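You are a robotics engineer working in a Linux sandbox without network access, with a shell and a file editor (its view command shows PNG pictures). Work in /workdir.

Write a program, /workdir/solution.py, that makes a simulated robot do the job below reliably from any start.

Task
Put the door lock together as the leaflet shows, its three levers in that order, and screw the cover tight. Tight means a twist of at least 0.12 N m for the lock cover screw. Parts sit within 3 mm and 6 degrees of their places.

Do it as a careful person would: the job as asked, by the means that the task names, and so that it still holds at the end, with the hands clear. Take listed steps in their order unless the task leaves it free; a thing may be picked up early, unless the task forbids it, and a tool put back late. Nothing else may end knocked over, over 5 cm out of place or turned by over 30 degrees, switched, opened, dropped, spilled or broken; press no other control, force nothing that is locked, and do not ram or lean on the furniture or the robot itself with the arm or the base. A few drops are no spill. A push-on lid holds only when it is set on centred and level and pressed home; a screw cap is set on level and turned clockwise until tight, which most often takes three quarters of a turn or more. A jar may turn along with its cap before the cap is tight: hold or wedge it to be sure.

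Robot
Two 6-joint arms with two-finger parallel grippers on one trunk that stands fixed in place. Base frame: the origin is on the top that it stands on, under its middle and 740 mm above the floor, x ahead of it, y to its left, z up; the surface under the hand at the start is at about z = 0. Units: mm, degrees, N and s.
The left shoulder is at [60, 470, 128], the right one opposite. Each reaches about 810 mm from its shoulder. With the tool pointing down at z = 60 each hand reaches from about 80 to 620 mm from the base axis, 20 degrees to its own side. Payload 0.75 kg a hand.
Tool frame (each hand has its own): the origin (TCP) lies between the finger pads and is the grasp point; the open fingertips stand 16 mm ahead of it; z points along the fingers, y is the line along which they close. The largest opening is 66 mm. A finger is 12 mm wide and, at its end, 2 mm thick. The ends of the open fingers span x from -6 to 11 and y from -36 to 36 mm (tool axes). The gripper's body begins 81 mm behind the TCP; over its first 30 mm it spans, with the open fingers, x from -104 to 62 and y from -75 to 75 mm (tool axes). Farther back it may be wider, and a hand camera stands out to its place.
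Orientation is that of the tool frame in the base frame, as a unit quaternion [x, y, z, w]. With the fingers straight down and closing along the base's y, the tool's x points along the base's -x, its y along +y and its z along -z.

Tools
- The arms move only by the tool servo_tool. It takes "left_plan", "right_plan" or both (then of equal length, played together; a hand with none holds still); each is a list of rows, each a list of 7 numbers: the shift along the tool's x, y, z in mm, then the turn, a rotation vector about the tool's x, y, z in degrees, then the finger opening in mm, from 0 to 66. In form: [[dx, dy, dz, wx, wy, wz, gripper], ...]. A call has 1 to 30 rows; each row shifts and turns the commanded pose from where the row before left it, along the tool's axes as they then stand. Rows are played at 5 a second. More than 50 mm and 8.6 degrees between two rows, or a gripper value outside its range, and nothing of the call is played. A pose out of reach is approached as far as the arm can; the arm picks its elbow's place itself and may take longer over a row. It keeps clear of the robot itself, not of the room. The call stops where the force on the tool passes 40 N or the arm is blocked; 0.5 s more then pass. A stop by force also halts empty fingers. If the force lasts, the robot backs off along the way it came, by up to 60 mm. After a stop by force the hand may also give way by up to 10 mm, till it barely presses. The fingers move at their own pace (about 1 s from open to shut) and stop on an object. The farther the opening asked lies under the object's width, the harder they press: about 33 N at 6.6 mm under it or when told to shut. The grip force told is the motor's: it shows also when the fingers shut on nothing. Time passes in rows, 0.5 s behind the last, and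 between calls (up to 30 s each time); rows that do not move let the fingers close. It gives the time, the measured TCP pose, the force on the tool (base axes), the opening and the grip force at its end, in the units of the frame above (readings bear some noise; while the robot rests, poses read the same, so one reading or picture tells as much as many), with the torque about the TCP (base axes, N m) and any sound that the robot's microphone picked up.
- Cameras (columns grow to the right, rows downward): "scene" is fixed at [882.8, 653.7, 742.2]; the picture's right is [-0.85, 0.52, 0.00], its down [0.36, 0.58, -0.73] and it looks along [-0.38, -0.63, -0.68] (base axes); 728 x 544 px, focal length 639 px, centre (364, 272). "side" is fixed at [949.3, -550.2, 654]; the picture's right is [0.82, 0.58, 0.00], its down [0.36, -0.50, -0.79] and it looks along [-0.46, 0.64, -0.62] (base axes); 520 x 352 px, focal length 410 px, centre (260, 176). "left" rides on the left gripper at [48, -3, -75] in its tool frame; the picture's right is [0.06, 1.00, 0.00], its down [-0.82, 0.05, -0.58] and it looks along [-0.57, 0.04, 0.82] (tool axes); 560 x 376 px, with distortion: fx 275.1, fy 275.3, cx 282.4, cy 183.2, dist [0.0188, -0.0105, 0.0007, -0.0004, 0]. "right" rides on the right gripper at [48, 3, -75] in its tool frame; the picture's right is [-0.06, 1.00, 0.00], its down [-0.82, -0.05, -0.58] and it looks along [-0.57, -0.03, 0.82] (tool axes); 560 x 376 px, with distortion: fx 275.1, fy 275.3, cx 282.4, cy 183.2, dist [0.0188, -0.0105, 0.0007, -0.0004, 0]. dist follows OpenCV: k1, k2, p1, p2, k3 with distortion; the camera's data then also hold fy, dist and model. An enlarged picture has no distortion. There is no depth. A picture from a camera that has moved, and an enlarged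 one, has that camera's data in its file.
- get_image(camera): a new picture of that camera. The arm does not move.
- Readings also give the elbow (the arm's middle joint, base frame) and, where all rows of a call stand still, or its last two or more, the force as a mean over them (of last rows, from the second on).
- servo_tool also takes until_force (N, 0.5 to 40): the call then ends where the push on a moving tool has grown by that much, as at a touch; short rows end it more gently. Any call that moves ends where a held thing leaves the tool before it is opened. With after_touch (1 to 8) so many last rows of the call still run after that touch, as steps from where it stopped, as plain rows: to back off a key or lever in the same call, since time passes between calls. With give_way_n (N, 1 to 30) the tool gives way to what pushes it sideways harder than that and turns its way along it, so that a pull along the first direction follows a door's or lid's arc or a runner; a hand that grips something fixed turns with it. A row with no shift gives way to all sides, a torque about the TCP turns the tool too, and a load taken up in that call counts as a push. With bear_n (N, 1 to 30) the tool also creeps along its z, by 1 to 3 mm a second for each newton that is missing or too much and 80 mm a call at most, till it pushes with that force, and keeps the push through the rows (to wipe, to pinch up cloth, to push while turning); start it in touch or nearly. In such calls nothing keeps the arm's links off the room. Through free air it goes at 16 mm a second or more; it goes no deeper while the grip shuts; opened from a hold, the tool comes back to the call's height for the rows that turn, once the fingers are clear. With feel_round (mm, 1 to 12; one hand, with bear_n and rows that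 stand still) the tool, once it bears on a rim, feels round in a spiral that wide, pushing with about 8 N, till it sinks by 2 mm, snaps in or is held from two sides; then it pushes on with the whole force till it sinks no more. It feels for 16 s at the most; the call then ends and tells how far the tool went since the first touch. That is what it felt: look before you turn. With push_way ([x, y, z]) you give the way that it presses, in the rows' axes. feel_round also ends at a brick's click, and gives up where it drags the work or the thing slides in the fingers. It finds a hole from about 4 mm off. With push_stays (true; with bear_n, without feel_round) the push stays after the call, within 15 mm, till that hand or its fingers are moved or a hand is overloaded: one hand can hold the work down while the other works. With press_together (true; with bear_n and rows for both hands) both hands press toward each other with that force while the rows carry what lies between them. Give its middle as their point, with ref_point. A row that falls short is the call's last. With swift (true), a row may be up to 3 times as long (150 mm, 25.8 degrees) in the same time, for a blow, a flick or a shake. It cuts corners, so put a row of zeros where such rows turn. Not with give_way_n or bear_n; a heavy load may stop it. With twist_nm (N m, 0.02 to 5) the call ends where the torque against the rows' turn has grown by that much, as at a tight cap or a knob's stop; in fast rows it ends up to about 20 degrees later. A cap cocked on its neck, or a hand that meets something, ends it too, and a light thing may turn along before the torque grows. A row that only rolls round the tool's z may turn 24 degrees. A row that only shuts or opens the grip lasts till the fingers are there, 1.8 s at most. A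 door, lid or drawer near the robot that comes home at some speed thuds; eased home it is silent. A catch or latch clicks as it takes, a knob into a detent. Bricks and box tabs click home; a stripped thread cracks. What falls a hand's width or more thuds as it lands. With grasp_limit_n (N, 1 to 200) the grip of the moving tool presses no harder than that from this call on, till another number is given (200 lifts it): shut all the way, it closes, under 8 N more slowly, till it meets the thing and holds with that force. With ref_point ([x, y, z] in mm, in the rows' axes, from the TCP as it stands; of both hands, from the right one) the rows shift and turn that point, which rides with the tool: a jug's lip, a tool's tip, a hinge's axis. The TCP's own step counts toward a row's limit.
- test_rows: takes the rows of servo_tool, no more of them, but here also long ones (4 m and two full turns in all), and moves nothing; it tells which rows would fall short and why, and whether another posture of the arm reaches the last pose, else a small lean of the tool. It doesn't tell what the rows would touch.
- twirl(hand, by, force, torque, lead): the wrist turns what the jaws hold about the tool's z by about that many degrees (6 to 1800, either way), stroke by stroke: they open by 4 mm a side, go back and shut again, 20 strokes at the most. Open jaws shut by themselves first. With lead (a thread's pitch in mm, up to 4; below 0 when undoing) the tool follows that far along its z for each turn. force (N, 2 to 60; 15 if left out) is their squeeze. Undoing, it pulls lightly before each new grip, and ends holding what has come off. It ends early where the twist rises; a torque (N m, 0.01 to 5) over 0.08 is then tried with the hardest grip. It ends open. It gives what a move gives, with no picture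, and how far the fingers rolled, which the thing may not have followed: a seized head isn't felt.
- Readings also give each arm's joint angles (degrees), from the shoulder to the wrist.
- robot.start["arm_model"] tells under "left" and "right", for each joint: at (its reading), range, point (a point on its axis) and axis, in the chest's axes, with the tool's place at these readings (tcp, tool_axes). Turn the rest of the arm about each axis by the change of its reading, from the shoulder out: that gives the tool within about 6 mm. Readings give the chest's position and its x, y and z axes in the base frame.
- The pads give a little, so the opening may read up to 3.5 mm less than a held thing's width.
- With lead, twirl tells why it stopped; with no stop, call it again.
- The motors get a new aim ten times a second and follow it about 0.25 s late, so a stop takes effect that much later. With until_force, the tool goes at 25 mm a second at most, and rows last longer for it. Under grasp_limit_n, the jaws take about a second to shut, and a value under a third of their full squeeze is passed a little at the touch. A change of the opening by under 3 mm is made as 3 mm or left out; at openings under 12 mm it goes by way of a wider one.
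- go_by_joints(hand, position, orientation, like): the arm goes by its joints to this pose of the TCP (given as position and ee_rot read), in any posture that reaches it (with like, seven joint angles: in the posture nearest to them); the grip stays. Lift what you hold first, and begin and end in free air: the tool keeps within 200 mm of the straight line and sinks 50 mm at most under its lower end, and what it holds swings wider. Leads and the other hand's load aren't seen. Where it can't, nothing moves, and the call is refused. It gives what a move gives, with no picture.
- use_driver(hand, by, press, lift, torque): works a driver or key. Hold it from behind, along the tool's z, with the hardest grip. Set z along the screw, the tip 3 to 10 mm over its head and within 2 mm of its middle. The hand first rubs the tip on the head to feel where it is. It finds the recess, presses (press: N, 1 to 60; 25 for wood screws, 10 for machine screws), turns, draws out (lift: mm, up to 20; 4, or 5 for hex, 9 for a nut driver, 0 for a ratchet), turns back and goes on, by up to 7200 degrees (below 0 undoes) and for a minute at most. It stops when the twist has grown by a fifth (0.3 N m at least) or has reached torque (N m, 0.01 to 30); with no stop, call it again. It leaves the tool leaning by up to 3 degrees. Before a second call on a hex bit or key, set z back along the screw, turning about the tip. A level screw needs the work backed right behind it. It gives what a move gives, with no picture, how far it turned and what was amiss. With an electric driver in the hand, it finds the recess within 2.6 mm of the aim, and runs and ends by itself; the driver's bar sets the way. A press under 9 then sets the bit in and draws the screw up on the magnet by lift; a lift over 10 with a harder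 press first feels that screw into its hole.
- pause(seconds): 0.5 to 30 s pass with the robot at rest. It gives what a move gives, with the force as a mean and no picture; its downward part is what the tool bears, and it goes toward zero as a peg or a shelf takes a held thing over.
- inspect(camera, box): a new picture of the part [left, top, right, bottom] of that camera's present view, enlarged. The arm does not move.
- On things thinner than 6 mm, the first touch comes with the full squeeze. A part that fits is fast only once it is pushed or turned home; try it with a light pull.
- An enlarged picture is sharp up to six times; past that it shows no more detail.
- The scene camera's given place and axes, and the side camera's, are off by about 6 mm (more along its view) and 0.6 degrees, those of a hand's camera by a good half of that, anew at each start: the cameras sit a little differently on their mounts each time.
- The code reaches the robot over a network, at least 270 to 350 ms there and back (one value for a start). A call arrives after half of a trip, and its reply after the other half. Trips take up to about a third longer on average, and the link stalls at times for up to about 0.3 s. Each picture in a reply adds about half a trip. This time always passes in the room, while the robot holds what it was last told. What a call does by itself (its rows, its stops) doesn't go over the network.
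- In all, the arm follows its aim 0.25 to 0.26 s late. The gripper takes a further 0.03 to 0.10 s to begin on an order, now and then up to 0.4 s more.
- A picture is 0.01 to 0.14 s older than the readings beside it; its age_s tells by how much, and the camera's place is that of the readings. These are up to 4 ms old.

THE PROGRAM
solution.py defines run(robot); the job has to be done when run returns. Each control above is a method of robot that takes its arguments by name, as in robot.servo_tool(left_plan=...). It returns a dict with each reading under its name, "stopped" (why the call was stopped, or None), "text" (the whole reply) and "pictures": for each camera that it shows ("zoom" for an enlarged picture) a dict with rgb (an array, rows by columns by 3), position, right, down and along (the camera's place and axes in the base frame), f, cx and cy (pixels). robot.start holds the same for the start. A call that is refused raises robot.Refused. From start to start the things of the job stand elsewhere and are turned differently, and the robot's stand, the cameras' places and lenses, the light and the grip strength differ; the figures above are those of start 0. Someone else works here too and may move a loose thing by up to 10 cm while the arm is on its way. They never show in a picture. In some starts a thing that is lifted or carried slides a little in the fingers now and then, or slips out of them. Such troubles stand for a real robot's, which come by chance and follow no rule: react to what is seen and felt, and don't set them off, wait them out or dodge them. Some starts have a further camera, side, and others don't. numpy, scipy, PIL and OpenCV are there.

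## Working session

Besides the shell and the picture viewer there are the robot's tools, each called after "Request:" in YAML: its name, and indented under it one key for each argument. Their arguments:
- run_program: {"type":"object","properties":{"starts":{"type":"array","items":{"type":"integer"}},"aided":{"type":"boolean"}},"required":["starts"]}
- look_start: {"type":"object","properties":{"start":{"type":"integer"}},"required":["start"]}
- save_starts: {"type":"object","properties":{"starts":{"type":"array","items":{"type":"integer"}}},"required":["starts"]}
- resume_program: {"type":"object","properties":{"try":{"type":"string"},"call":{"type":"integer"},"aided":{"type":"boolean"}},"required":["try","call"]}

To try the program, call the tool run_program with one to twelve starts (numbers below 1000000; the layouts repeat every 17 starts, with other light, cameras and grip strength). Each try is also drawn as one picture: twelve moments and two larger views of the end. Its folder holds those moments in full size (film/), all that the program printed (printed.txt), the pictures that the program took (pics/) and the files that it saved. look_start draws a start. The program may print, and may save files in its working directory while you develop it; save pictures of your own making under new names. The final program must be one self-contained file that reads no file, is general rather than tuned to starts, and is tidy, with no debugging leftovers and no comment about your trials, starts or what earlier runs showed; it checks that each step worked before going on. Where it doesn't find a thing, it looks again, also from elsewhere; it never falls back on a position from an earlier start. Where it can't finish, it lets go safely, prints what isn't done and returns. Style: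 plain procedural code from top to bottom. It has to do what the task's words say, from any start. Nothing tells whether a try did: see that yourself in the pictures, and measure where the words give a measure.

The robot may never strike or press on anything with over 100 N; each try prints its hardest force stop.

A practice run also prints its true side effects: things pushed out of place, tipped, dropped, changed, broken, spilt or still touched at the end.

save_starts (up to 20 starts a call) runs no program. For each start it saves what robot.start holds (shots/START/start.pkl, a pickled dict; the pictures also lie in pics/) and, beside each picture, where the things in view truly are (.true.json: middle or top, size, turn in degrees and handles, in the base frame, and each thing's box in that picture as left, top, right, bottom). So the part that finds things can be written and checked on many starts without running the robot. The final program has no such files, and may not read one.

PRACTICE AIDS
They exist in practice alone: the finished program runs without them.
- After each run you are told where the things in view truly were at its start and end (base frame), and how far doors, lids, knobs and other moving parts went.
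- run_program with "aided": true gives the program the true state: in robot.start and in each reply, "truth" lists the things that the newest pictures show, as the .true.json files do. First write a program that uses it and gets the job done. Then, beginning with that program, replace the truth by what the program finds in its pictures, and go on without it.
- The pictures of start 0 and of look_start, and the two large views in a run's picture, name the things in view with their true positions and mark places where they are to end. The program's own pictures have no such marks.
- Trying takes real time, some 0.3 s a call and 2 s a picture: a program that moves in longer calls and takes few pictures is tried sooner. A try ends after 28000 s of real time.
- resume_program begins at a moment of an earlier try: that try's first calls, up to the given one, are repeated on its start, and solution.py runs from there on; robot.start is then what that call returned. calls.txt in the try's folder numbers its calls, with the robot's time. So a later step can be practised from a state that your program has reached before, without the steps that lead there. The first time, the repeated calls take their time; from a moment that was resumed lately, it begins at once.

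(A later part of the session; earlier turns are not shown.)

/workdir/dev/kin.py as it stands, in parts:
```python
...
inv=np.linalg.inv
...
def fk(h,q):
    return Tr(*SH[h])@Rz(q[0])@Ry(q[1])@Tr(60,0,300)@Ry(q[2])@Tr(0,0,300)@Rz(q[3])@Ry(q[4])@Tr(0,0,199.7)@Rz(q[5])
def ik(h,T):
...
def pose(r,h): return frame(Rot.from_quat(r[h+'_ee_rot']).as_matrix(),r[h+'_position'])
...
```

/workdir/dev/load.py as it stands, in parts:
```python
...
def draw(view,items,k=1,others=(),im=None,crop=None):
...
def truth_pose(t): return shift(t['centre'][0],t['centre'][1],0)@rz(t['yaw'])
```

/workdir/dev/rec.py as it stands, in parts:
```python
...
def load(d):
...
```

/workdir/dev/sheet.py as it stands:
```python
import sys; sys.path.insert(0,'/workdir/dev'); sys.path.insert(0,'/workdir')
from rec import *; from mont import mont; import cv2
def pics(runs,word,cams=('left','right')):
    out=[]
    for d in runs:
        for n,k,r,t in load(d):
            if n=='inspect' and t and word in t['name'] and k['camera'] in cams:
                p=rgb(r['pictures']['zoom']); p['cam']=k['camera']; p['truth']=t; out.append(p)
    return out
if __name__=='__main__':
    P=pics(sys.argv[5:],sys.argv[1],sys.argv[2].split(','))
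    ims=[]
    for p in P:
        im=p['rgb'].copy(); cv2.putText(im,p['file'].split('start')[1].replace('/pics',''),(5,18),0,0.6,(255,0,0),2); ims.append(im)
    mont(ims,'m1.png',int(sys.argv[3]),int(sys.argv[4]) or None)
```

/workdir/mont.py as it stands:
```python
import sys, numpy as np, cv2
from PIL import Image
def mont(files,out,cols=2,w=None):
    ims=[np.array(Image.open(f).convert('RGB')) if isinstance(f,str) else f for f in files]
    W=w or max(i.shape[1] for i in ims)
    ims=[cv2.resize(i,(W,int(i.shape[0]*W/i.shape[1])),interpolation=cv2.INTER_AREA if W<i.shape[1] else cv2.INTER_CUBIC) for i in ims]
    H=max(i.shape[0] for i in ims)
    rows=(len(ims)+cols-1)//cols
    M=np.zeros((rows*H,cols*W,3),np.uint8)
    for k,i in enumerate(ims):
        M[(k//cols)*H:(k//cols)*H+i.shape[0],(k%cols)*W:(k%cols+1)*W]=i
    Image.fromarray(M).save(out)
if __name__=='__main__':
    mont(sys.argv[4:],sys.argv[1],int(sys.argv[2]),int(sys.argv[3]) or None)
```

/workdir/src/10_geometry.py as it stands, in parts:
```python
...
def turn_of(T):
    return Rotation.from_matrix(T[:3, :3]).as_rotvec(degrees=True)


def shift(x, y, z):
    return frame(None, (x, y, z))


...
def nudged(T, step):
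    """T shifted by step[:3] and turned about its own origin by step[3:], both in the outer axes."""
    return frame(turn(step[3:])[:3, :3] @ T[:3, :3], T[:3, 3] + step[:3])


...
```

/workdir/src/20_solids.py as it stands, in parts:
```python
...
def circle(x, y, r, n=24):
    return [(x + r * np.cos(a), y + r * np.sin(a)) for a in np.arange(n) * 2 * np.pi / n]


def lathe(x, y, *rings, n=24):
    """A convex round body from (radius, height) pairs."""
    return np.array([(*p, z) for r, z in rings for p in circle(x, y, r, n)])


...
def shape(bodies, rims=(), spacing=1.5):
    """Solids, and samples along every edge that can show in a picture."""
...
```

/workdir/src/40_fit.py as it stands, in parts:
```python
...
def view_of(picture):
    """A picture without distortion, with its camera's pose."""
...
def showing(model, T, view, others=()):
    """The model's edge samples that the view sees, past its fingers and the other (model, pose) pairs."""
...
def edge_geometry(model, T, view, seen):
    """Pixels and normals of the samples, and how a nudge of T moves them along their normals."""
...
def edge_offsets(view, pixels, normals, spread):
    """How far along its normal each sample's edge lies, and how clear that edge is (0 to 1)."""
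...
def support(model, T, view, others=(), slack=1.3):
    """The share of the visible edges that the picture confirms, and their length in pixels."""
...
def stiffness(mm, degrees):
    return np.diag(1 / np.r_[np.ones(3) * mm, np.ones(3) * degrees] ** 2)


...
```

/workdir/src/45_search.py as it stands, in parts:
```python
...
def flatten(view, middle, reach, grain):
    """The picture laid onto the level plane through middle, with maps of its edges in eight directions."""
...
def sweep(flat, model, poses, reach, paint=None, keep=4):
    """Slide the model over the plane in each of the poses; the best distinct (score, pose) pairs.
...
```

View /workdir/m1.png

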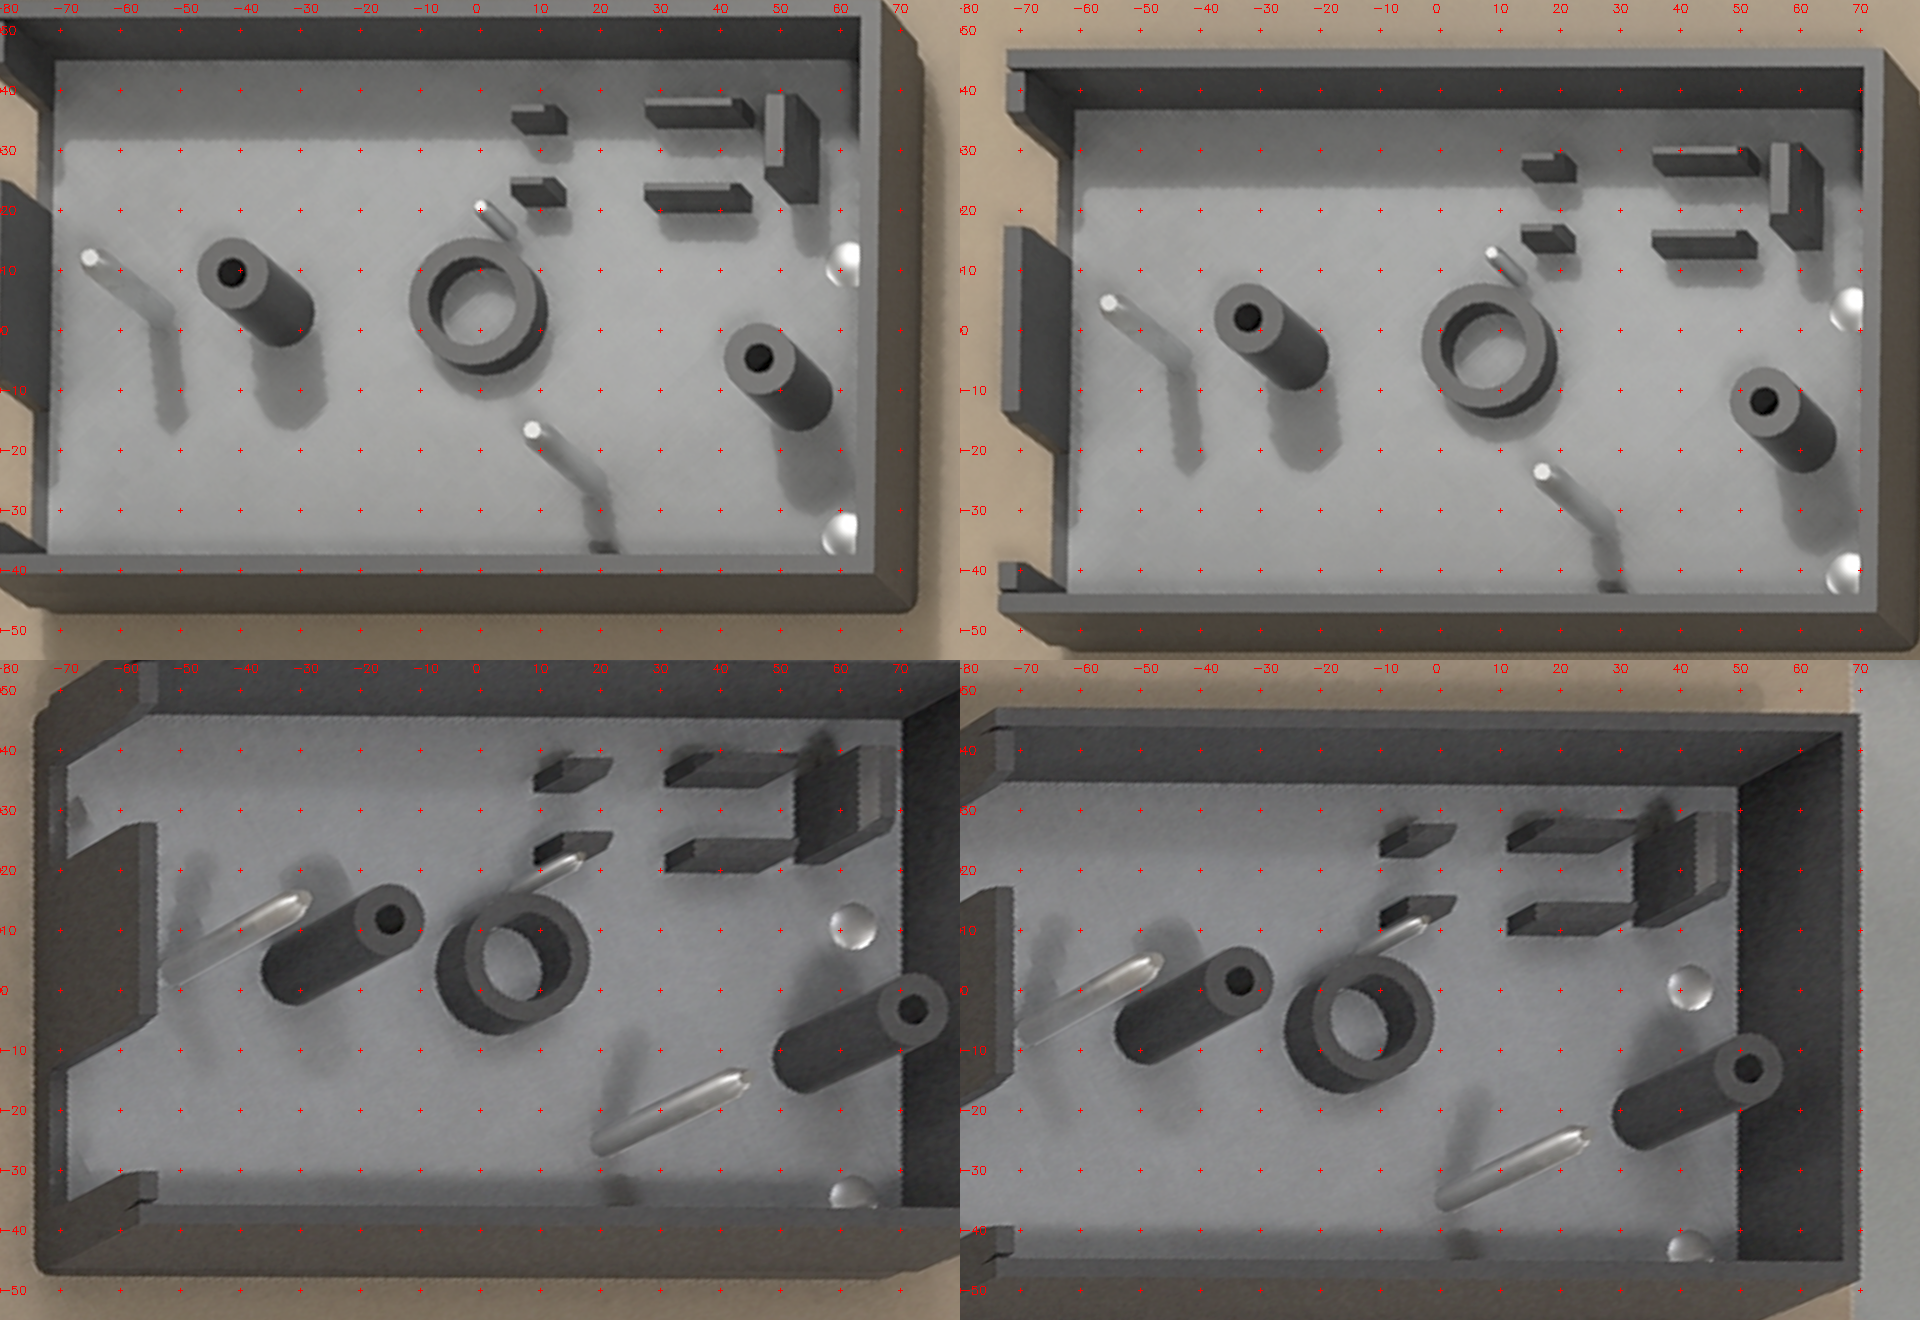

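```bash
cd /workdir; cat > dev/ba.py <<'EOF'
from load import *
from sheet import pics
import pickle,time
R6=['runs/006_start1','runs/006_start4','runs/006_start6','runs/006_start13']
def corners_of(build,P):
    b,r=build(P); return np.vstack(list(b)+[p for p,_ in r])
def ba(build,P,obs,fixed=(),widths=(3,2,1.5,1,1,1),sig=1.0,spacing=1.0,quiet=False):
    """obs: list of dict(view,T,prior,anchor)"""
    names=[k for k in P if k not in fixed]; P=dict(P); P0=dict(P)
    for w in widths:
        m=shape(*build(P),spacing=spacing); C=corners_of(build,P)
        dC=np.stack([(corners_of(build,{**P,k:P[k]+.01})-C)/.01 for k in names],-1)
        H=np.eye(len(names))/sig**2; g=np.array([P0[k]-P[k] for k in names])/sig**2; back=[]
        for o in obs:
            v,T=o['view'],o['T']; s=showing(m,T,v,o.get('others',()))
            if len(s)<5: back.append(None); continue
            px,n,J,l=edge_geometry(m,T,v,s); d,c=edge_offsets(v,px,n,w)
            dP=dC[m['i'][s]]*(1-m['part'][s])[:,None,None]+dC[m['j'][s]]*m['part'][s][:,None,None]
            K=np.einsum('ni,nik->nk',J[:,:3]@T[:3,:3],dP)
            W=c*np.minimum(l/6,1)/(1+(d/w)**2)**2/w**2
            A=J.T@(J*W[:,None])+o['prior']; B=J.T@(K*W[:,None]); a=J.T@(d*W)+o['prior']@gap(T,o['anchor'])
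            H+=K.T@(K*W[:,None])-B.T@inv(A)@B; g+=K.T@(d*W)-B.T@inv(A)@a; back.append((A,B,a))
        x=np.linalg.solve(H,g)
        for k,dx in zip(names,x): P[k]+=dx
        for o,b in zip(obs,back):
            if b: o['T']=nudged(o['T'],inv(b[0])@(b[2]-b[1]@x))
    sd=np.sqrt(np.diag(inv(H)))
    if not quiet: print(' '.join('%s=%.2f%s'%(k,P[k],'?' if s>.12 else '') for k,s in zip(names,sd)))
    return P,shape(*build(P),spacing=spacing)
class D(dict):
    __getattr__=dict.__getitem__
EOF
cat > dev/m_case.py <<'EOF'
from ba import *
def build(P):
    p=D(P); f=p.floor; t=p.top
    B=[box(-95,95,-70,70,p.mat,p.block),box(-73,73,-47,47,p.block,f),
       box(-73,73,-47,-p.wy,f,t),box(-73,73,p.wy,47,f,t),box(p.wx,73,-47,47,f,t),
       box(-73,-p.wx,p.n1,47,f,t),box(-73,-p.wx,p.n3,p.n2,f,t),box(-73,-p.wx,-47,p.n4,f,t),
       rod(p.ax,p.ay,p.pr,f,p.pt),rod(p.bx,p.by,p.pr,f,p.pt),rod(p.rx,p.ry,p.ro,f,p.rt),
       lathe(p.cx,p.cy,(p.cr,f),(p.cr,p.cs),(p.ctr,p.ct)),lathe(p.dx,p.dy,(p.cr,f),(p.cr,p.cs),(p.ctr,p.ct)),
       lathe(p.ex,p.ey,(p.er,f),(p.er,p.et-1.5),(p.er-.6,p.et)),
       box(p.g0,p.g1,p.gy+p.gi,p.gy+p.go,f,p.gt),box(p.g0,p.g1,p.gy-p.go,p.gy-p.gi,f,p.gt),
       box(p.s0,p.s1,p.sy+p.si,p.sy+p.so,f,p.st),box(p.s0,p.s1,p.sy-p.so,p.sy-p.si,f,p.st),
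       box(p.k0,p.k1,p.sy-p.kw,p.sy+p.kw,f,p.kt)]
    return B,[rim(circle(p.ax,p.ay,p.hr),p.pt),rim(circle(p.bx,p.by,p.hr),p.pt),rim(circle(p.rx,p.ry,p.ri),p.rt)]
P=dict(mat=2,block=22,floor=26.5,top=44,wy=44,wx=70,n1=37,n2=19,n3=-14,n4=-38,ax=-32,ay=2,bx=54,by=-12,pr=5.6,pt=44,hr=2.5,rx=2,ry=2,ro=11.2,ri=7.7,rt=32.5,
 cx=-52,cy=2,dx=20,dy=-26,cr=2.5,cs=47,ctr=1.3,ct=50,ex=4.5,ey=16,er=1.5,et=37,g0=8,g1=14.5,gy=28,gi=4.7,go=6.7,gt=33,s0=30,s1=45.5,sy=28,si=6,so=8,st=33,k0=52,k1=56,kw=7,kt=39)
if __name__=='__main__':
    m=shape(*build(P)); obs=[]
    for p in pics(R6,'case',('scene','side','left','right')):
        v=view_of(p); T0=truth_pose(p['truth']); hand=p['cam'] in('left','right')
        fl=flatten(v,T0[:3,3]+[0,0,33],170,1.5)
        best=None
        for s,T in sweep(fl,m,[T0@rz(a) for a in range(-8,9,2)],40,keep=2):
            pr=stiffness(20,5 if hand else .7)
            T,_=fit(m,T,[v],pr,4 if hand else 2); s=support(m,T,v)[0]
            if best is None or s>best[0]: best=s,T
        if best[0]>.35: obs.append(dict(view=v,T=best[1],prior=pr,anchor=best[1],p=p,T0=T0))
        else: print('drop',p['file'],best[0])
    print(len(obs))
    for k in range(2): P,m=ba(build,P,obs,fixed=('block',),sig=2)
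    print([round(support(m,o['T'],o['view'])[0],2) for o in obs])
    pickle.dump((P,[(o['p']['file'],o['p']['cam'],o['T'],o['T0'],o['view']['pose']) for o in obs]),open('case_ba.pkl','wb'))
    mont([draw(o['view'],[(m,o['T'])],3,crop=-150) for o in [o for o in obs if o['p']['cam']=='scene'][1:3]]+[draw(o['view'],[(m,o['T'])],4)[:800,500:1700] for o in [o for o in obs if o['p']['cam']=='right'][2:4]],'m1.png',2,950)
EOF
cd /workdir; time python3 dev/m_case.py
```

```text
drop runs/006_start6/pics/041_zoom.png 0.3460573920682889
71
mat=2.40 floor=26.57 top=42.13 wy=43.96 wx=70.03 n1=35.86 n2=18.17 n3=-14.22 n4=-37.93 ax=-32.06 ay=2.00 bx=54.10 by=-11.99 pr=5.70 pt=42.30 hr=2.09 rx=1.98 ry=1.99 ro=10.53 ri=7.29 rt=31.13 cx=-52.09 cy=2.00 dx=19.98 dy=-26.02 cr=2.45 cs=46.08? ctr=1.29 ct=48.49 ex=5.53 ey=15.53 er=1.55 et=36.31? g0=8.00 g1=15.17 gy=27.12 gi=4.56 go=7.26 gt=31.30 s0=30.02 s1=46.03 sy=27.59 si=6.19 so=7.72 st=31.64 k0=52.16 k1=56.11 kw=7.14 kt=38.78
mat=2.40 floor=26.56 top=42.12 wy=43.97 wx=70.03 n1=35.86 n2=18.16 n3=-14.23 n4=-37.93 ax=-32.06 ay=2.00 bx=54.10 by=-12.00 pr=5.70 pt=42.28 hr=2.08 rx=1.98 ry=1.99 ro=10.53 ri=7.30 rt=31.12 cx=-52.09 cy=2.00 dx=19.98 dy=-26.02 cr=2.45 cs=46.07? ctr=1.29 ct=48.46 ex=5.53 ey=15.53 er=1.55 et=36.29? g0=8.02 g1=15.17 gy=27.03 gi=4.51 go=7.50 gt=31.03 s0=30.03 s1=46.06 sy=27.42 si=6.11 so=7.55 st=32.06 k0=52.16 k1=56.12 kw=7.05 kt=38.80
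[0.71, 0.74, 0.73, 0.8, 0.69, 0.78, 0.75, 0.7, 0.72, 0.7, 0.78, 0.73, 0.76, 0.71, 0.75, 0.74, 0.74, 0.73, 0.72, 0.78, 0.67, 0.77, 0.72, 0.67, 0.64, 0.73, 0.69, 0.69, 0.75, 0.7, 0.72, 0.72, 0.73, 0.76, 0.72, 0.67, 0.67, 0.76, 0.68, 0.73, 0.64, 0.68, 0.62, 0.71, 0.65, 0.72, 0.69, 0.74, 0.66, 0.71, 0.7, 0.68, 0.69, 0.73, 0.73, 0.74, 0.74, 0.67, 0.71, 0.74, 0.72, 0.68, 0.5, 0.66, 0.53, 0.73, 0.6, 0.69, 0.68, 0.7, 0.7]
real	0m26.355s
user	0m39.711s
sys	0m1.354s
```

View /workdir/m1.png

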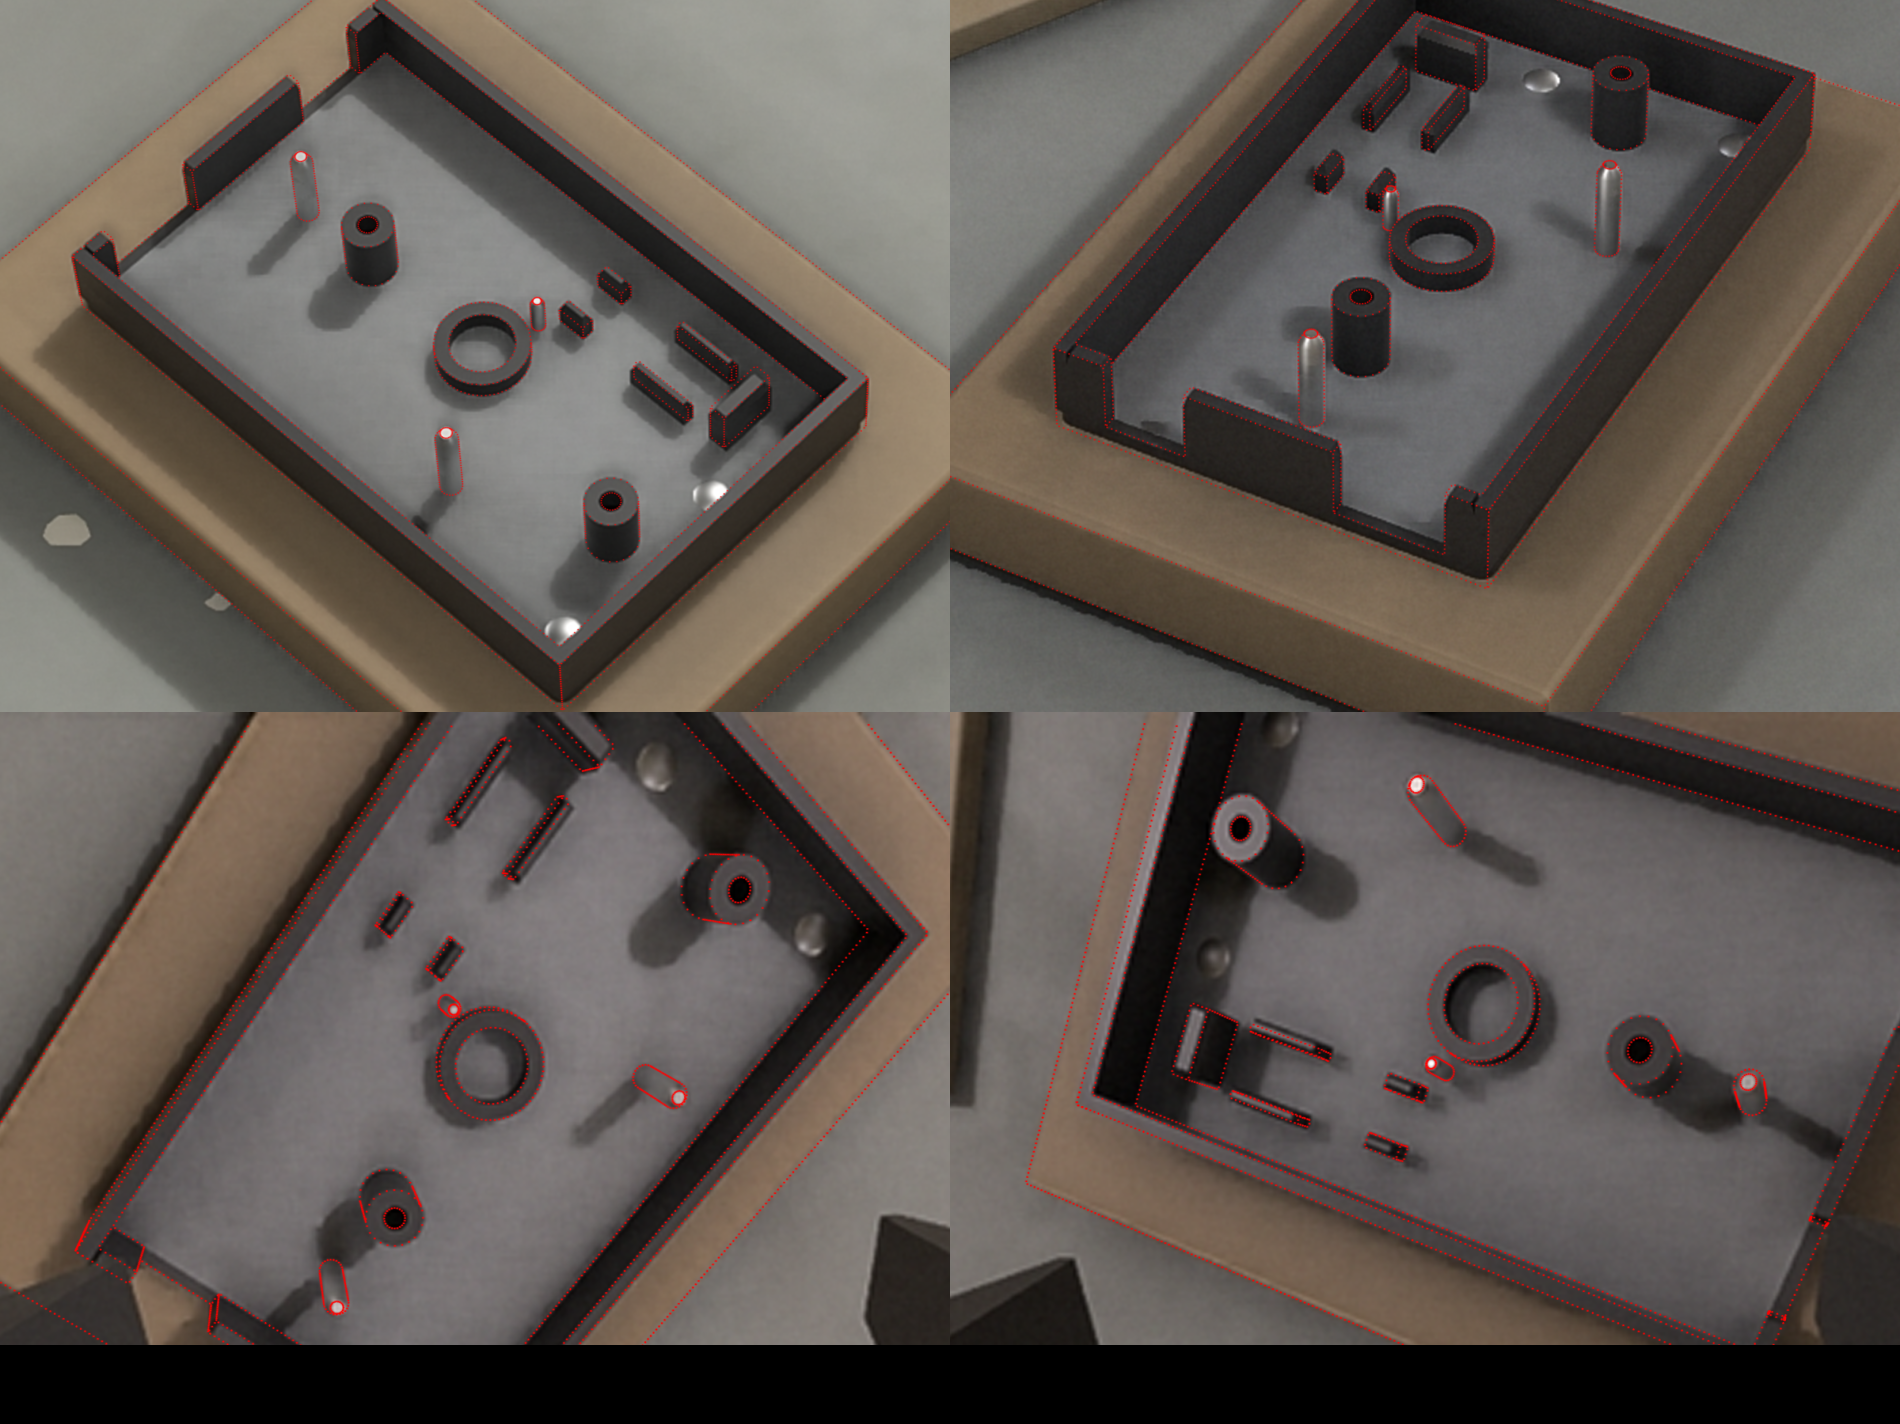

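```bash
cd /workdir
cat > dev/an2.py <<'EOF'
from ba import *
import kin
P,O=pickle.load(open('case_ba.pkl','rb'))
for d in R6:
    L=rec.load(d); last=None; RD={}
    for n,k,r,t in L:
        if 'left_position' in r: last=r
        for p in r['pictures'].values(): RD[p['file']]=last
    for h in('left','right'):
        print(d,h)
        for f,cam,T,T0,told in O:
            if cam!=h or not f.startswith(d+'/'): continue
            tool=kin.pose(RD[f],h); mount=inv(tool)@told
            true=T0@shift(0,0,1.5)@inv(T)@told@inv(mount)
            q=kin.ik(h,tool); q2=kin.ik(h,true)
            print(q.round(0),'dq',q2-q if q2 is not None else None,gap(tool,true).round(1))
    print(mount.round(4))
    if d.endswith('4'): break
EOF
python3 dev/an2.py
```

```text
runs/006_start1 left
[-52.  38.  47.  -0.  81.   0.] dq [-0.58  1.01 -2.15  1.21  1.85  2.59] [-1.  -1.4  1.2  1.7 -1.  -3. ]
[-53.  40.  41.  -0.  84. -90.] dq [-0.21  1.58 -3.23  0.9   2.25  3.05] [ 1.8 -0.7  1.4  1.5 -0.9 -3. ]
[-52.  40.  41.  -0.  84.  90.] dq [-0.56 -0.31  0.38  1.47  0.37  2.64] [-2.   1.6  0.5  1.7 -1.4 -2.9]
[ -52.   21.   81.    0.   49. -160.] dq [ 0.05  0.34 -0.92  0.69  1.19  3.33] [ 2.1  1.2  1.   1.9 -1.4 -3. ]
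[-53.  38.  45.  -0.  82. -45.] dq [-0.46  1.47 -3.03  1.16  2.18  2.83] [ 0.5 -1.9  1.5  1.6 -1.1 -3. ]
[-52.  39.  44.  -0.  83.  45.] dq [-0.68  0.24 -0.57  1.45  0.85  2.5 ] [-2.2 -0.2  0.3  1.7 -1.3 -2.9]
[-52.  20.  84.  -0.  48.   1.] dq [-0.7   0.51 -1.32  1.57  1.7   2.14] [-1.7 -2.   1.3  2.3 -1.5 -2.9]
[-52.  31.  57.   0.  71. 150.] dq [-0.24 -0.09  0.    1.19  0.48  2.91] [ 0.2  2.2  0.3  1.7 -1.5 -2.9]
runs/006_start1 right
[49. 35. 49.  0. 87. -1.] dq [-1.81 -2.1   3.59  5.85 -2.81 -0.12] [-3.6  0.1  2.2  4.9  3.5 -1.3]
[ 49.  37.  46.   0.  88. -90.] dq [-1.95 -2.06  3.58  5.87 -2.97 -0.28] [-2.  -0.2  2.1  5.   3.3 -1.2]
[50. 37. 46. -0. 87. 90.] dq [-1.78 -1.6   2.6   6.03 -2.18 -0.04] [-3.2  1.6  2.9  4.8  3.7 -1.1]
[  49.   14.   91.   -0.   46. -159.] dq [-1.82 -0.77  0.92  5.98 -1.57 -0.37] [ 1.9 -0.7  4.1  4.8  3.2 -3.1]
[ 49.  27.  64.  -0.  74. -45.] dq [-2.04 -1.51  2.45  6.11 -2.27 -0.5 ] [-1.9 -0.6  2.2  5.   3.6 -1.8]
[49. 27. 63. -0. 75. 45.] dq [-1.73 -1.19  1.69  5.87 -1.58 -0.02] [-3.2  1.3  3.2  4.7  3.7 -1.9]
[49. 12. 94. -0. 44.  1.] dq [-1.94 -1.09  1.56  6.4  -1.83 -0.77] [ 0.6 -2.5  3.   4.8  3.4 -3.2]
[ 49.  22.  73.  -0.  65. 150.] dq [-1.69 -0.96  1.3   5.79 -1.71 -0.09] [-1.5  1.7  3.4  4.8  3.4 -2.2]
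[[ -0.06  -0.82  -0.57  47.44]
 [  1.    -0.05  -0.04   3.59]
 [  0.    -0.58   0.82 -75.22]
 [  0.     0.     0.     1.  ]]
runs/006_start4 left
[-47.  36.  52.  -0.  73.  -0.] dq [ 1.49  0.71 -1.91 -2.1   4.19 -0.86] [ 0.7 11.1  0.4  0.6  3.8  2.1]
[-48.  37.  49.   0.  75. -90.] dq [ 1.36  1.04 -2.6  -2.67  4.37 -1.  ] [-0.7  7.9  1.1  0.   4.1  2. ]
[-47.  37.  49.  -0.  74.  90.] dq [ 1.68  1.69 -3.79 -2.14  4.77 -0.68] [4.6 9.6 1.4 0.3 3.5 2. ]
[ -47.   26.   73.   -0.   52. -160.] dq [ 1.37  0.87 -2.25 -2.71  3.89 -0.64] [ 2.4  6.2  0.5 -0.2  3.9  2.2]
[-48.  35.  51.   0.  73. -46.] dq [ 1.42  0.39 -1.27 -2.49  3.66 -0.85] [-1.1 10.   0.2  0.2  3.9  2. ]
[-47.  36.  51.  -0.  74.  45.] dq [ 1.69  1.33 -3.1  -2.15  4.74 -0.72] [ 3.3 10.9  1.   0.5  3.8  2.1]
[-47.  24.  77.  -0.  50.   1.] dq [ 1.65  0.33 -1.24 -2.56  3.99 -0.38] [ 1.6 11.3 -1.1  0.4  4.1  2.3]
[-47.  38.  47.  -0.  76. 150.] dq [ 1.35  2.39 -5.2  -2.06  5.35 -1.01] [3.7 6.2 2.1 0.2 3.5 1.9]
runs/006_start4 right
[47. 43. 37.  0. 86. -0.] dq [-1.48  0.61 -0.87  1.38  2.55 -5.7 ] [  3.2 -11.6  -3.1  -1.6   1.6   4.4]
[ 46.  35.  53.   0.  72. -90.] dq [-1.73  2.16 -3.83  1.98  3.78 -6.03] [ 8.3 -7.3 -2.  -1.4  1.5  4.2]
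[47. 35. 53. -0. 73. 90.] dq [-0.95  1.54 -2.67  1.72  4.24 -5.18] [-0.7 -6.3 -3.3 -2.1  2.2  4.1]
[  47.   24.   77.    0.   51. -160.] dq [-1.45  2.   -3.65  2.59  4.28 -6.13] [ 6.4 -3.3 -1.9 -2.   1.5  3.7]
[ 46.  44.  34.   0.  87. -46.] dq [-1.78  2.06 -3.61  1.73  3.64 -6.07] [  7.  -10.5  -2.8  -1.2   1.5   4.6]
[47. 44. 34.  0. 87. 45.] dq [-1.03  2.36 -4.48  1.23  5.31 -5.34] [ 0.2 -9.  -2.1 -2.3  2.2  4.5]
[47. 22. 80. -0. 49.  1.] dq [-1.67  0.34 -0.06  1.82  2.05 -5.79] [  4.  -12.1  -6.2  -2.3   0.9   3.1]
[ 47.  35.  51.   0.  74. 150.] dq [-0.98  3.17 -5.75  2.04  5.62 -5.2 ] [ 2.3 -2.1 -2.4 -1.8  2.3  4.3]
[[ -0.06  -0.82  -0.57  48.61]
 [  1.    -0.05  -0.03   2.93]
 [ -0.    -0.58   0.82 -75.4 ]
 [  0.     0.     0.     1.  ]]
```

```bash
cd /workdir; cat > dev/an3.py <<'EOF'
from ba import *
import kin
from scipy.optimize import least_squares
M={}
for h in('left','right'):
    S=[]
    for s in range(17):
        r=pickle.load(open(f'shots/{s}/start.pkl','rb')); m=inv(kin.pose(r,h))@view_of(r['pictures'][h])['pose']; S.append(np.r_[m[:3,3],turn_of(m)])
    print(h,np.mean(S,0).round(3).tolist(),np.std(S,0)); M[h]=nudged(np.eye(4),np.mean(S,0))
P,O=pickle.load(open('case_ba.pkl','rb'))
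for d in R6:
    obs=[o for o in O if o[0].startswith(d+'/') and o[1] in M]
    def res(x,raw=False):
        out=[]; C=obs[0][3]@shift(x[0],x[1],1.5)@rz(x[2])
        for f,h,T,T0,told in obs:
            y=x[3:15] if h=='left' else x[15:27]
            q=kin.ik(h,told@inv(M[h])); cam=kin.fk(h,q+y[:6])@nudged(M[h],y[6:])
            out.append(gap(inv(cam)@C,inv(told)@T))
        if raw: return np.array(out)
        return np.r_[(np.array(out)/[.4,.4,.6,.15,.15,.1]).ravel(),x/np.r_[.3,.3,.3,np.tile([2,2,2,4,4,4,3,3,3,.3,.3,.3],2)]]
    x=least_squares(res,np.zeros(27)).x
    print(d,x[:3],'\n L',x[3:15],'\n R',x[15:],'\n rms',res(x,1).std(0),'max',abs(res(x,1)).max(0))
EOF
python3 dev/an3.py
```

```text
left [47.906, -2.777, -75.061, -28.031, -26.464, 83.61] [0.53 0.35 0.13 0.05 0.07 0.07]
right [47.952, 2.76, -75.231, -26.839, -28.514, 90.224] [0.66 0.72 0.3  0.06 0.08 0.06]
runs/006_start1 [ 0.6  -0.29 -0.36] 
 L [-0.2   0.66 -0.66  0.99  0.52  3.3  -1.07 -2.21 -4.35 -0.09  0.17  0.04] 
 R [-1.76 -1.58  1.14  5.71 -0.86  0.38  1.25 -0.08  6.96  0.01  0.03  0.  ] 
 rms [0.28 0.44 0.44 0.12 0.12 0.06] max [0.6  1.12 0.85 0.21 0.22 0.13]
runs/006_start4 [-0.78 -0.51  0.03] 
 L [ 1.29  1.63 -1.94 -2.24  2.98 -1.    2.2   1.42 -9.21 -0.04  0.29 -0.02] 
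 R [ -1.29   2.24  -1.84   1.89   2.11  -5.62   4.05  -1.82 -11.     0.52  -0.09  -0.01] 
 rms [0.28 0.51 0.48 0.11 0.14 0.11] max [0.63 1.26 1.23 0.22 0.3  0.27]
runs/006_start6 [ 0.32 -0.65 -0.29] 
 L [-0.78  2.09 -1.46  3.46  1.15 -0.4   1.94 -1.49 -9.09  0.39  0.35  0.01] 
 R [-0.75  0.3  -0.43  2.7  -0.11  0.98 -1.25  0.4   0.73  0.05 -0.2   0.  ] 
 rms [0.2  0.5  0.51 0.17 0.1  0.06] max [0.4  1.48 1.19 0.32 0.19 0.13]
runs/006_start13 [ 0.3   0.26 -0.27] 
 L [-1.12 -0.18  0.36  2.1  -1.09 -5.35 -7.15  2.24  6.88  0.1   0.06 -0.05] 
 R [-0.84 -0.33  0.74  2.68 -1.69  0.7  -1.47 -1.88 -2.58 -0.05 -0.05  0.02] 
 rms [0.52 0.65 1.95 0.26 0.32 0.18] max [1.47 1.7  5.82 0.83 1.05 0.62]
```

```bash
cd /workdir
python3 - <<'EOF'
import sys; sys.path.insert(0,'dev')
from ba import *
P=pics(R6[1:2],'fingers',('right',))
ims=[]
for p in P:
    im=cv2.resize((255*(p['rgb']/255.)**.55).astype(np.uint8),None,fx=1.6,fy=1.6,interpolation=cv2.INTER_CUBIC)
    for x in range(0,560,50): cv2.putText(im,str(x),(int(x*1.6),12),0,.45,(255,0,0),1)
    for y in range(0,375,50):
        cv2.putText(im,str(y),(0,int(y*1.6)+4),0,.45,(255,0,0),1)
        for x in range(0,560,50): cv2.drawMarker(im,(int(x*1.6),int(y*1.6)),(255,0,0),0,5,1)
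    ims.append(im); print(p['f'],p['cx'],p['cy'])
mont(ims,'m1.png',2)
EOF
```

```text
515.9 284.1 231.0
515.9 284.1 231.0
515.9 284.1 231.0
515.9 284.1 231.0
```

View /workdir/m1.png

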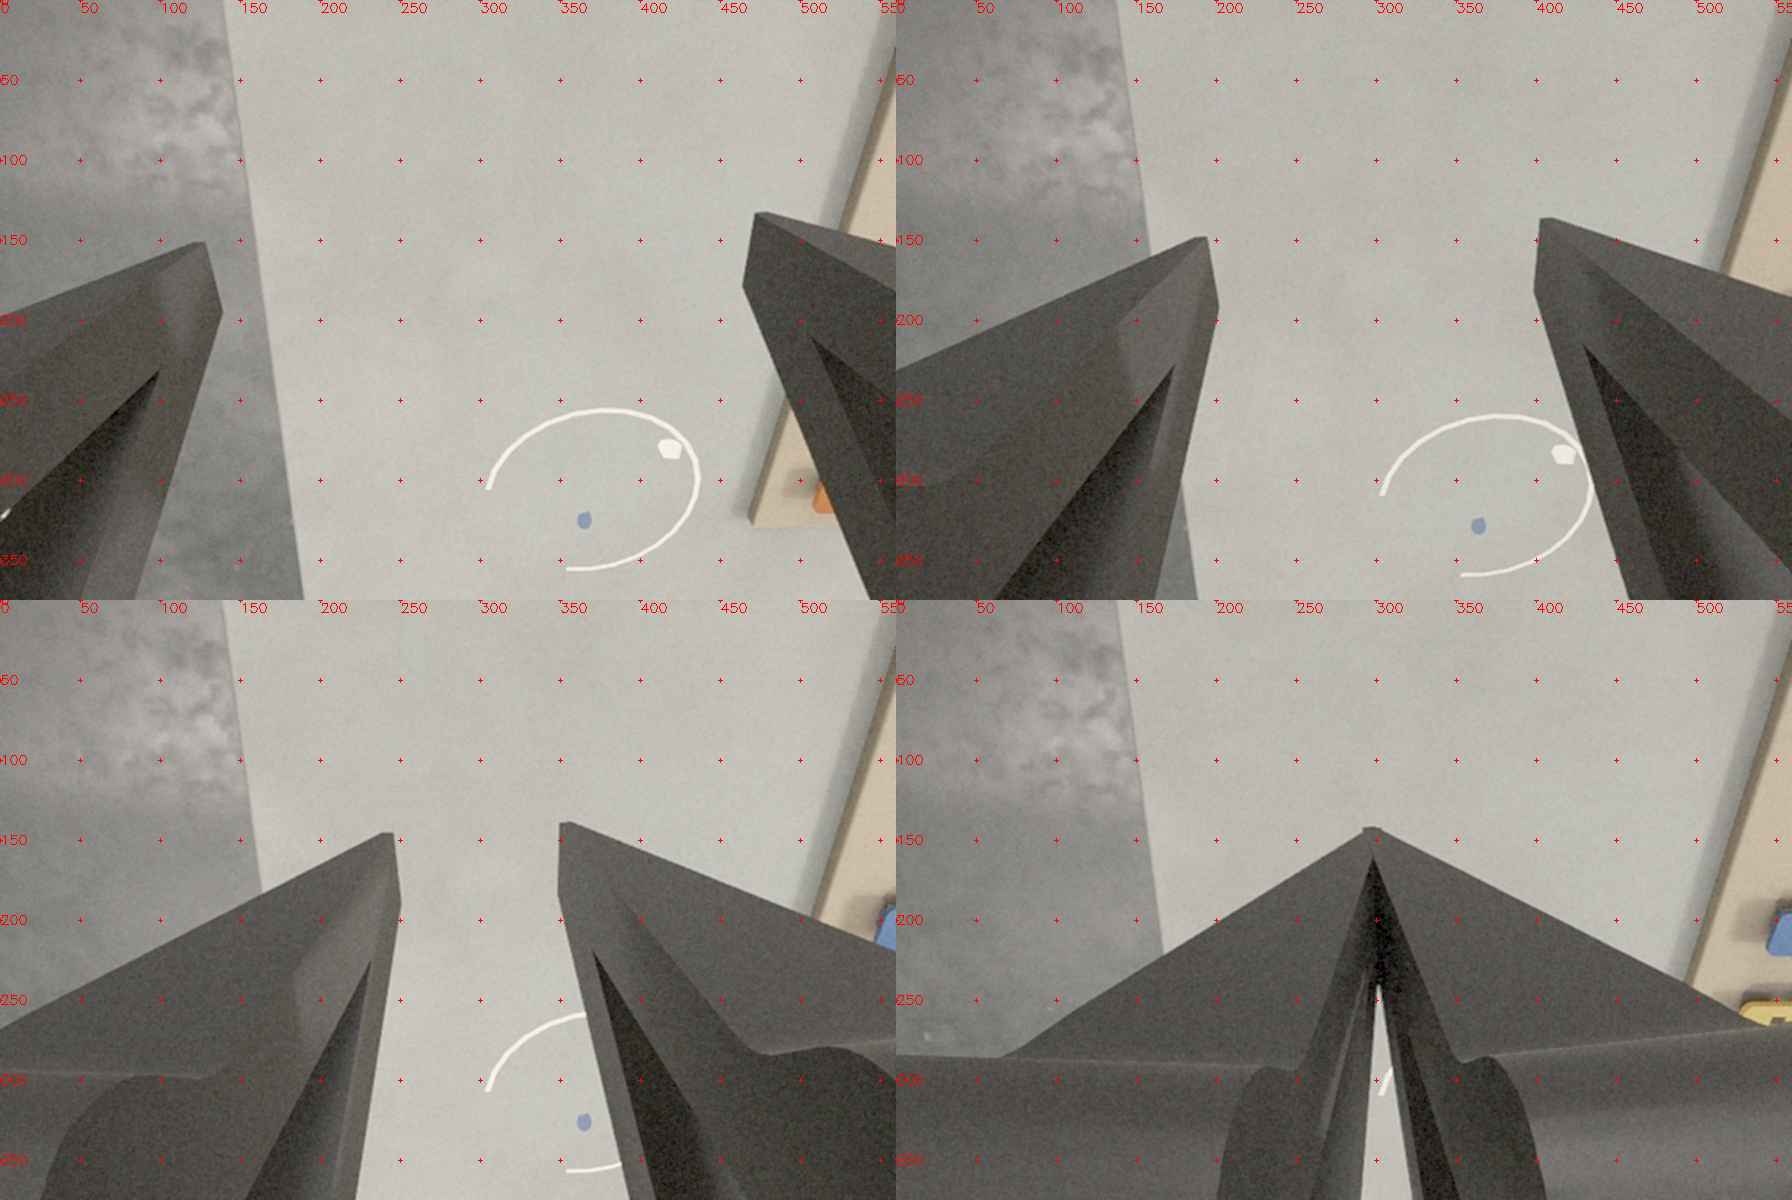

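```bash
cd /workdir; python3 - <<'EOF'
s=open('dev/ba.py').read()
s=s.replace("""        m=shape(*build(P),spacing=spacing); C=corners_of(build,P)
        dC=np.stack([(corners_of(build,{**P,k:P[k]+.01})-C)/.01 for k in names],-1)
""","""        MM={}
        for arg in set(o.get('arg',0) for o in obs):
            Q={**P,'arg':arg}; C=corners_of(build,Q)
            MM[arg]=shape(*build(Q),spacing=spacing),np.stack([(corners_of(build,{**Q,k:Q[k]+.01})-C)/.01 for k in names],-1)
""").replace("v,T=o['view'],o['T']; s=","m,dC=MM[o.get('arg',0)]; v,T=o['view'],o['T']; s=").replace("return P,shape(*build(P),spacing=spacing)","return P,m")
open('dev/ba.py','w').write(s)
EOF
cat > dev/m_fing.py <<'EOF'
from ba import *
MOUNT={'left':nudged(np.eye(4),np.array([47.9,-2.78,-75.1,-28.03,-26.46,83.61])),'right':nudged(np.eye(4),np.array([47.95,2.76,-75.2,-26.84,-28.51,90.22]))}
def build(P):
    p=D(P); w=p.arg/2
    f=np.array([(p.x1,w,16),(p.x1,w+p.t,16),(p.x1-p.wd,w+p.t,16),(p.x1-p.wd,w,16),(p.X1,w+p.yi,-30),(p.X1,w+p.yo,-30),(p.X0,w+p.yo,-30),(p.X0,w+p.yi,-30)])
    return [f,f*[1,-1,1]],[]
P=dict(x1=5,t=1.5,wd=10,X1=15,X0=-15,yi=.5,yo=20)
obs=[]
for d in R6:
  for h in MOUNT:
    for p,w in zip(pics([d],'fingers',(h,)),(66,40,20)):
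        v=view_of(p); v['pose']=MOUNT[h]; m=shape(*build({**P,'arg':w}))
        pr=stiffness(5,.3)
        best=max((fit(m,shift(x,y,0),[v],pr,2,anchor=np.eye(4))[0] for x in(-4,0,4) for y in(-4,0,4)),key=lambda T:support(m,T,v,slack=3)[0])
        obs.append(dict(view=v,T=best,prior=pr,anchor=np.eye(4),arg=w,h=h))
P,m=ba(build,P,obs,fixed=('x1',),widths=(20,14,10,6,4,3,2,1.5,1,1),sig=5)
for o in obs:
    m=shape(*build({**P,'arg':o['arg']}))
    o['T']=max((fit(m,shift(x,y,0),[o['view']],pr,2,anchor=np.eye(4))[0] for x in(-4,0,4) for y in(-4,0,4)),key=lambda T:support(m,T,o['view'])[0])
P,m=ba(build,P,obs,fixed=('x1',),widths=(4,3,2,1.5,1,1),sig=5)
for o in obs: print(o['h'],o['arg'],gap(np.eye(4),o['T']),(inv(o['T'])@MOUNT[o['h']])[:3,3]-MOUNT[o['h']][:3,3],round(support(shape(*build({**P,'arg':o['arg']})),o['T'],o['view'])[0],2))
mont([draw(o['view'],[(shape(*build({**P,'arg':o['arg']})),o['T'])],2) for o in obs[9:11]+obs[:1]+obs[2:3]],'m1.png',2,700)
EOF
python3 dev/m_fing.py
```

```text
t=0.56 wd=9.06 X1=15.55 X0=-14.53 yi=1.71 yo=17.92
t=1.18 wd=8.98 X1=15.56 X0=-15.55 yi=2.44 yo=17.99
left 66 [ 3.43  2.04  5.39 -0.11  0.39 -0.33] [-2.86 -1.62 -5.1 ] 0.65
left 40 [ 4.04  1.94  3.46 -0.06  0.12 -0.36] [-3.85 -1.57 -3.37] 0.51
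left 20 [ 4.54  1.94  2.34  0.2  -0.12 -0.04] [-4.7  -2.18 -2.41] 0.4
right 66 [1.55 0.03 0.17 0.09 0.4  0.01] [-1.03 -0.16  0.15] 0.66
right 40 [ 2.14  0.15 -1.54  0.19 -0.17  0.21] [-2.35 -0.57  1.39] 0.54
right 20 [ 2.21 -0.04 -1.54 -0.17 -0.34 -0.36] [-2.67  0.55  1.27] 0.37
left 66 [ 3.8  -3.96 -4.03 -0.07  0.26 -0.09] [-3.48  4.12  4.23] 0.65
left 40 [ 0.87 -1.32  3.11  0.03 -0.23  0.17] [-1.19  1.14 -3.3 ] 0.55
left 20 [ 0.56 -1.4   4.25 -0.09 -0.36 -0.01] [-1.06  1.53 -4.55] 0.34
right 66 [-0.96  2.64  2.39 -0.25  0.25 -0.01] [ 1.3  -2.3  -2.18] 0.65
right 40 [-0.3   2.64  0.5  -0.05 -0.29  0.12] [-0.09 -2.67 -0.74] 0.59
right 20 [-0.24  2.68  0.58 -0.27 -0.38  0.12] [-0.25 -2.43 -0.9 ] 0.39
left 66 [ 0.28  1.96  3.37 -0.44  0.13 -0.01] [-0.1  -1.35 -3.3 ] 0.69
left 40 [ 0.76  1.81  2.12 -0.35 -0.26 -0.02] [-1.11 -1.33 -2.36] 0.54
left 20 [ 1.46  1.87  0.54 -0.3  -0.6   0.31] [-2.28 -1.71 -1.04] 0.41
right 66 [ 4.35 -0.3  -1.59  0.    0.68 -0.05] [-3.48  0.34  2.12] 0.74
right 40 [ 4.85 -0.19 -3.16  0.28  0.15  0.19] [-4.66 -0.31  3.26] 0.59
right 20 [ 4.99 -0.35 -3.3  -0.15  0.   -0.28] [-5.    0.74  3.31] 0.37
left 66 [ 7.96  0.59  2.89 -0.33  0.3   0.52] [-7.58 -0.51 -2.7 ] 0.44
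left 40 [-2.03 -6.43 -8.78  0.03 -0.24  0.03] [1.74 6.37 8.56] 0.29
left 20 [ 0.01 -4.49  0.32 -0.31 -0.08  0.14] [-0.11  4.78 -0.38] 0.14
right 66 [ 4.72  1.4   3.48 -0.01  0.6  -0.23] [-3.9  -1.21 -3.02] 0.66
right 40 [ 5.26  1.45  1.77  0.26  0.03 -0.07] [-5.22 -1.74 -1.75] 0.52
right 20 [ 5.55  1.46  1.21  0.11 -0.03 -0.08] [-5.6  -1.54 -1.24] 0.35
```

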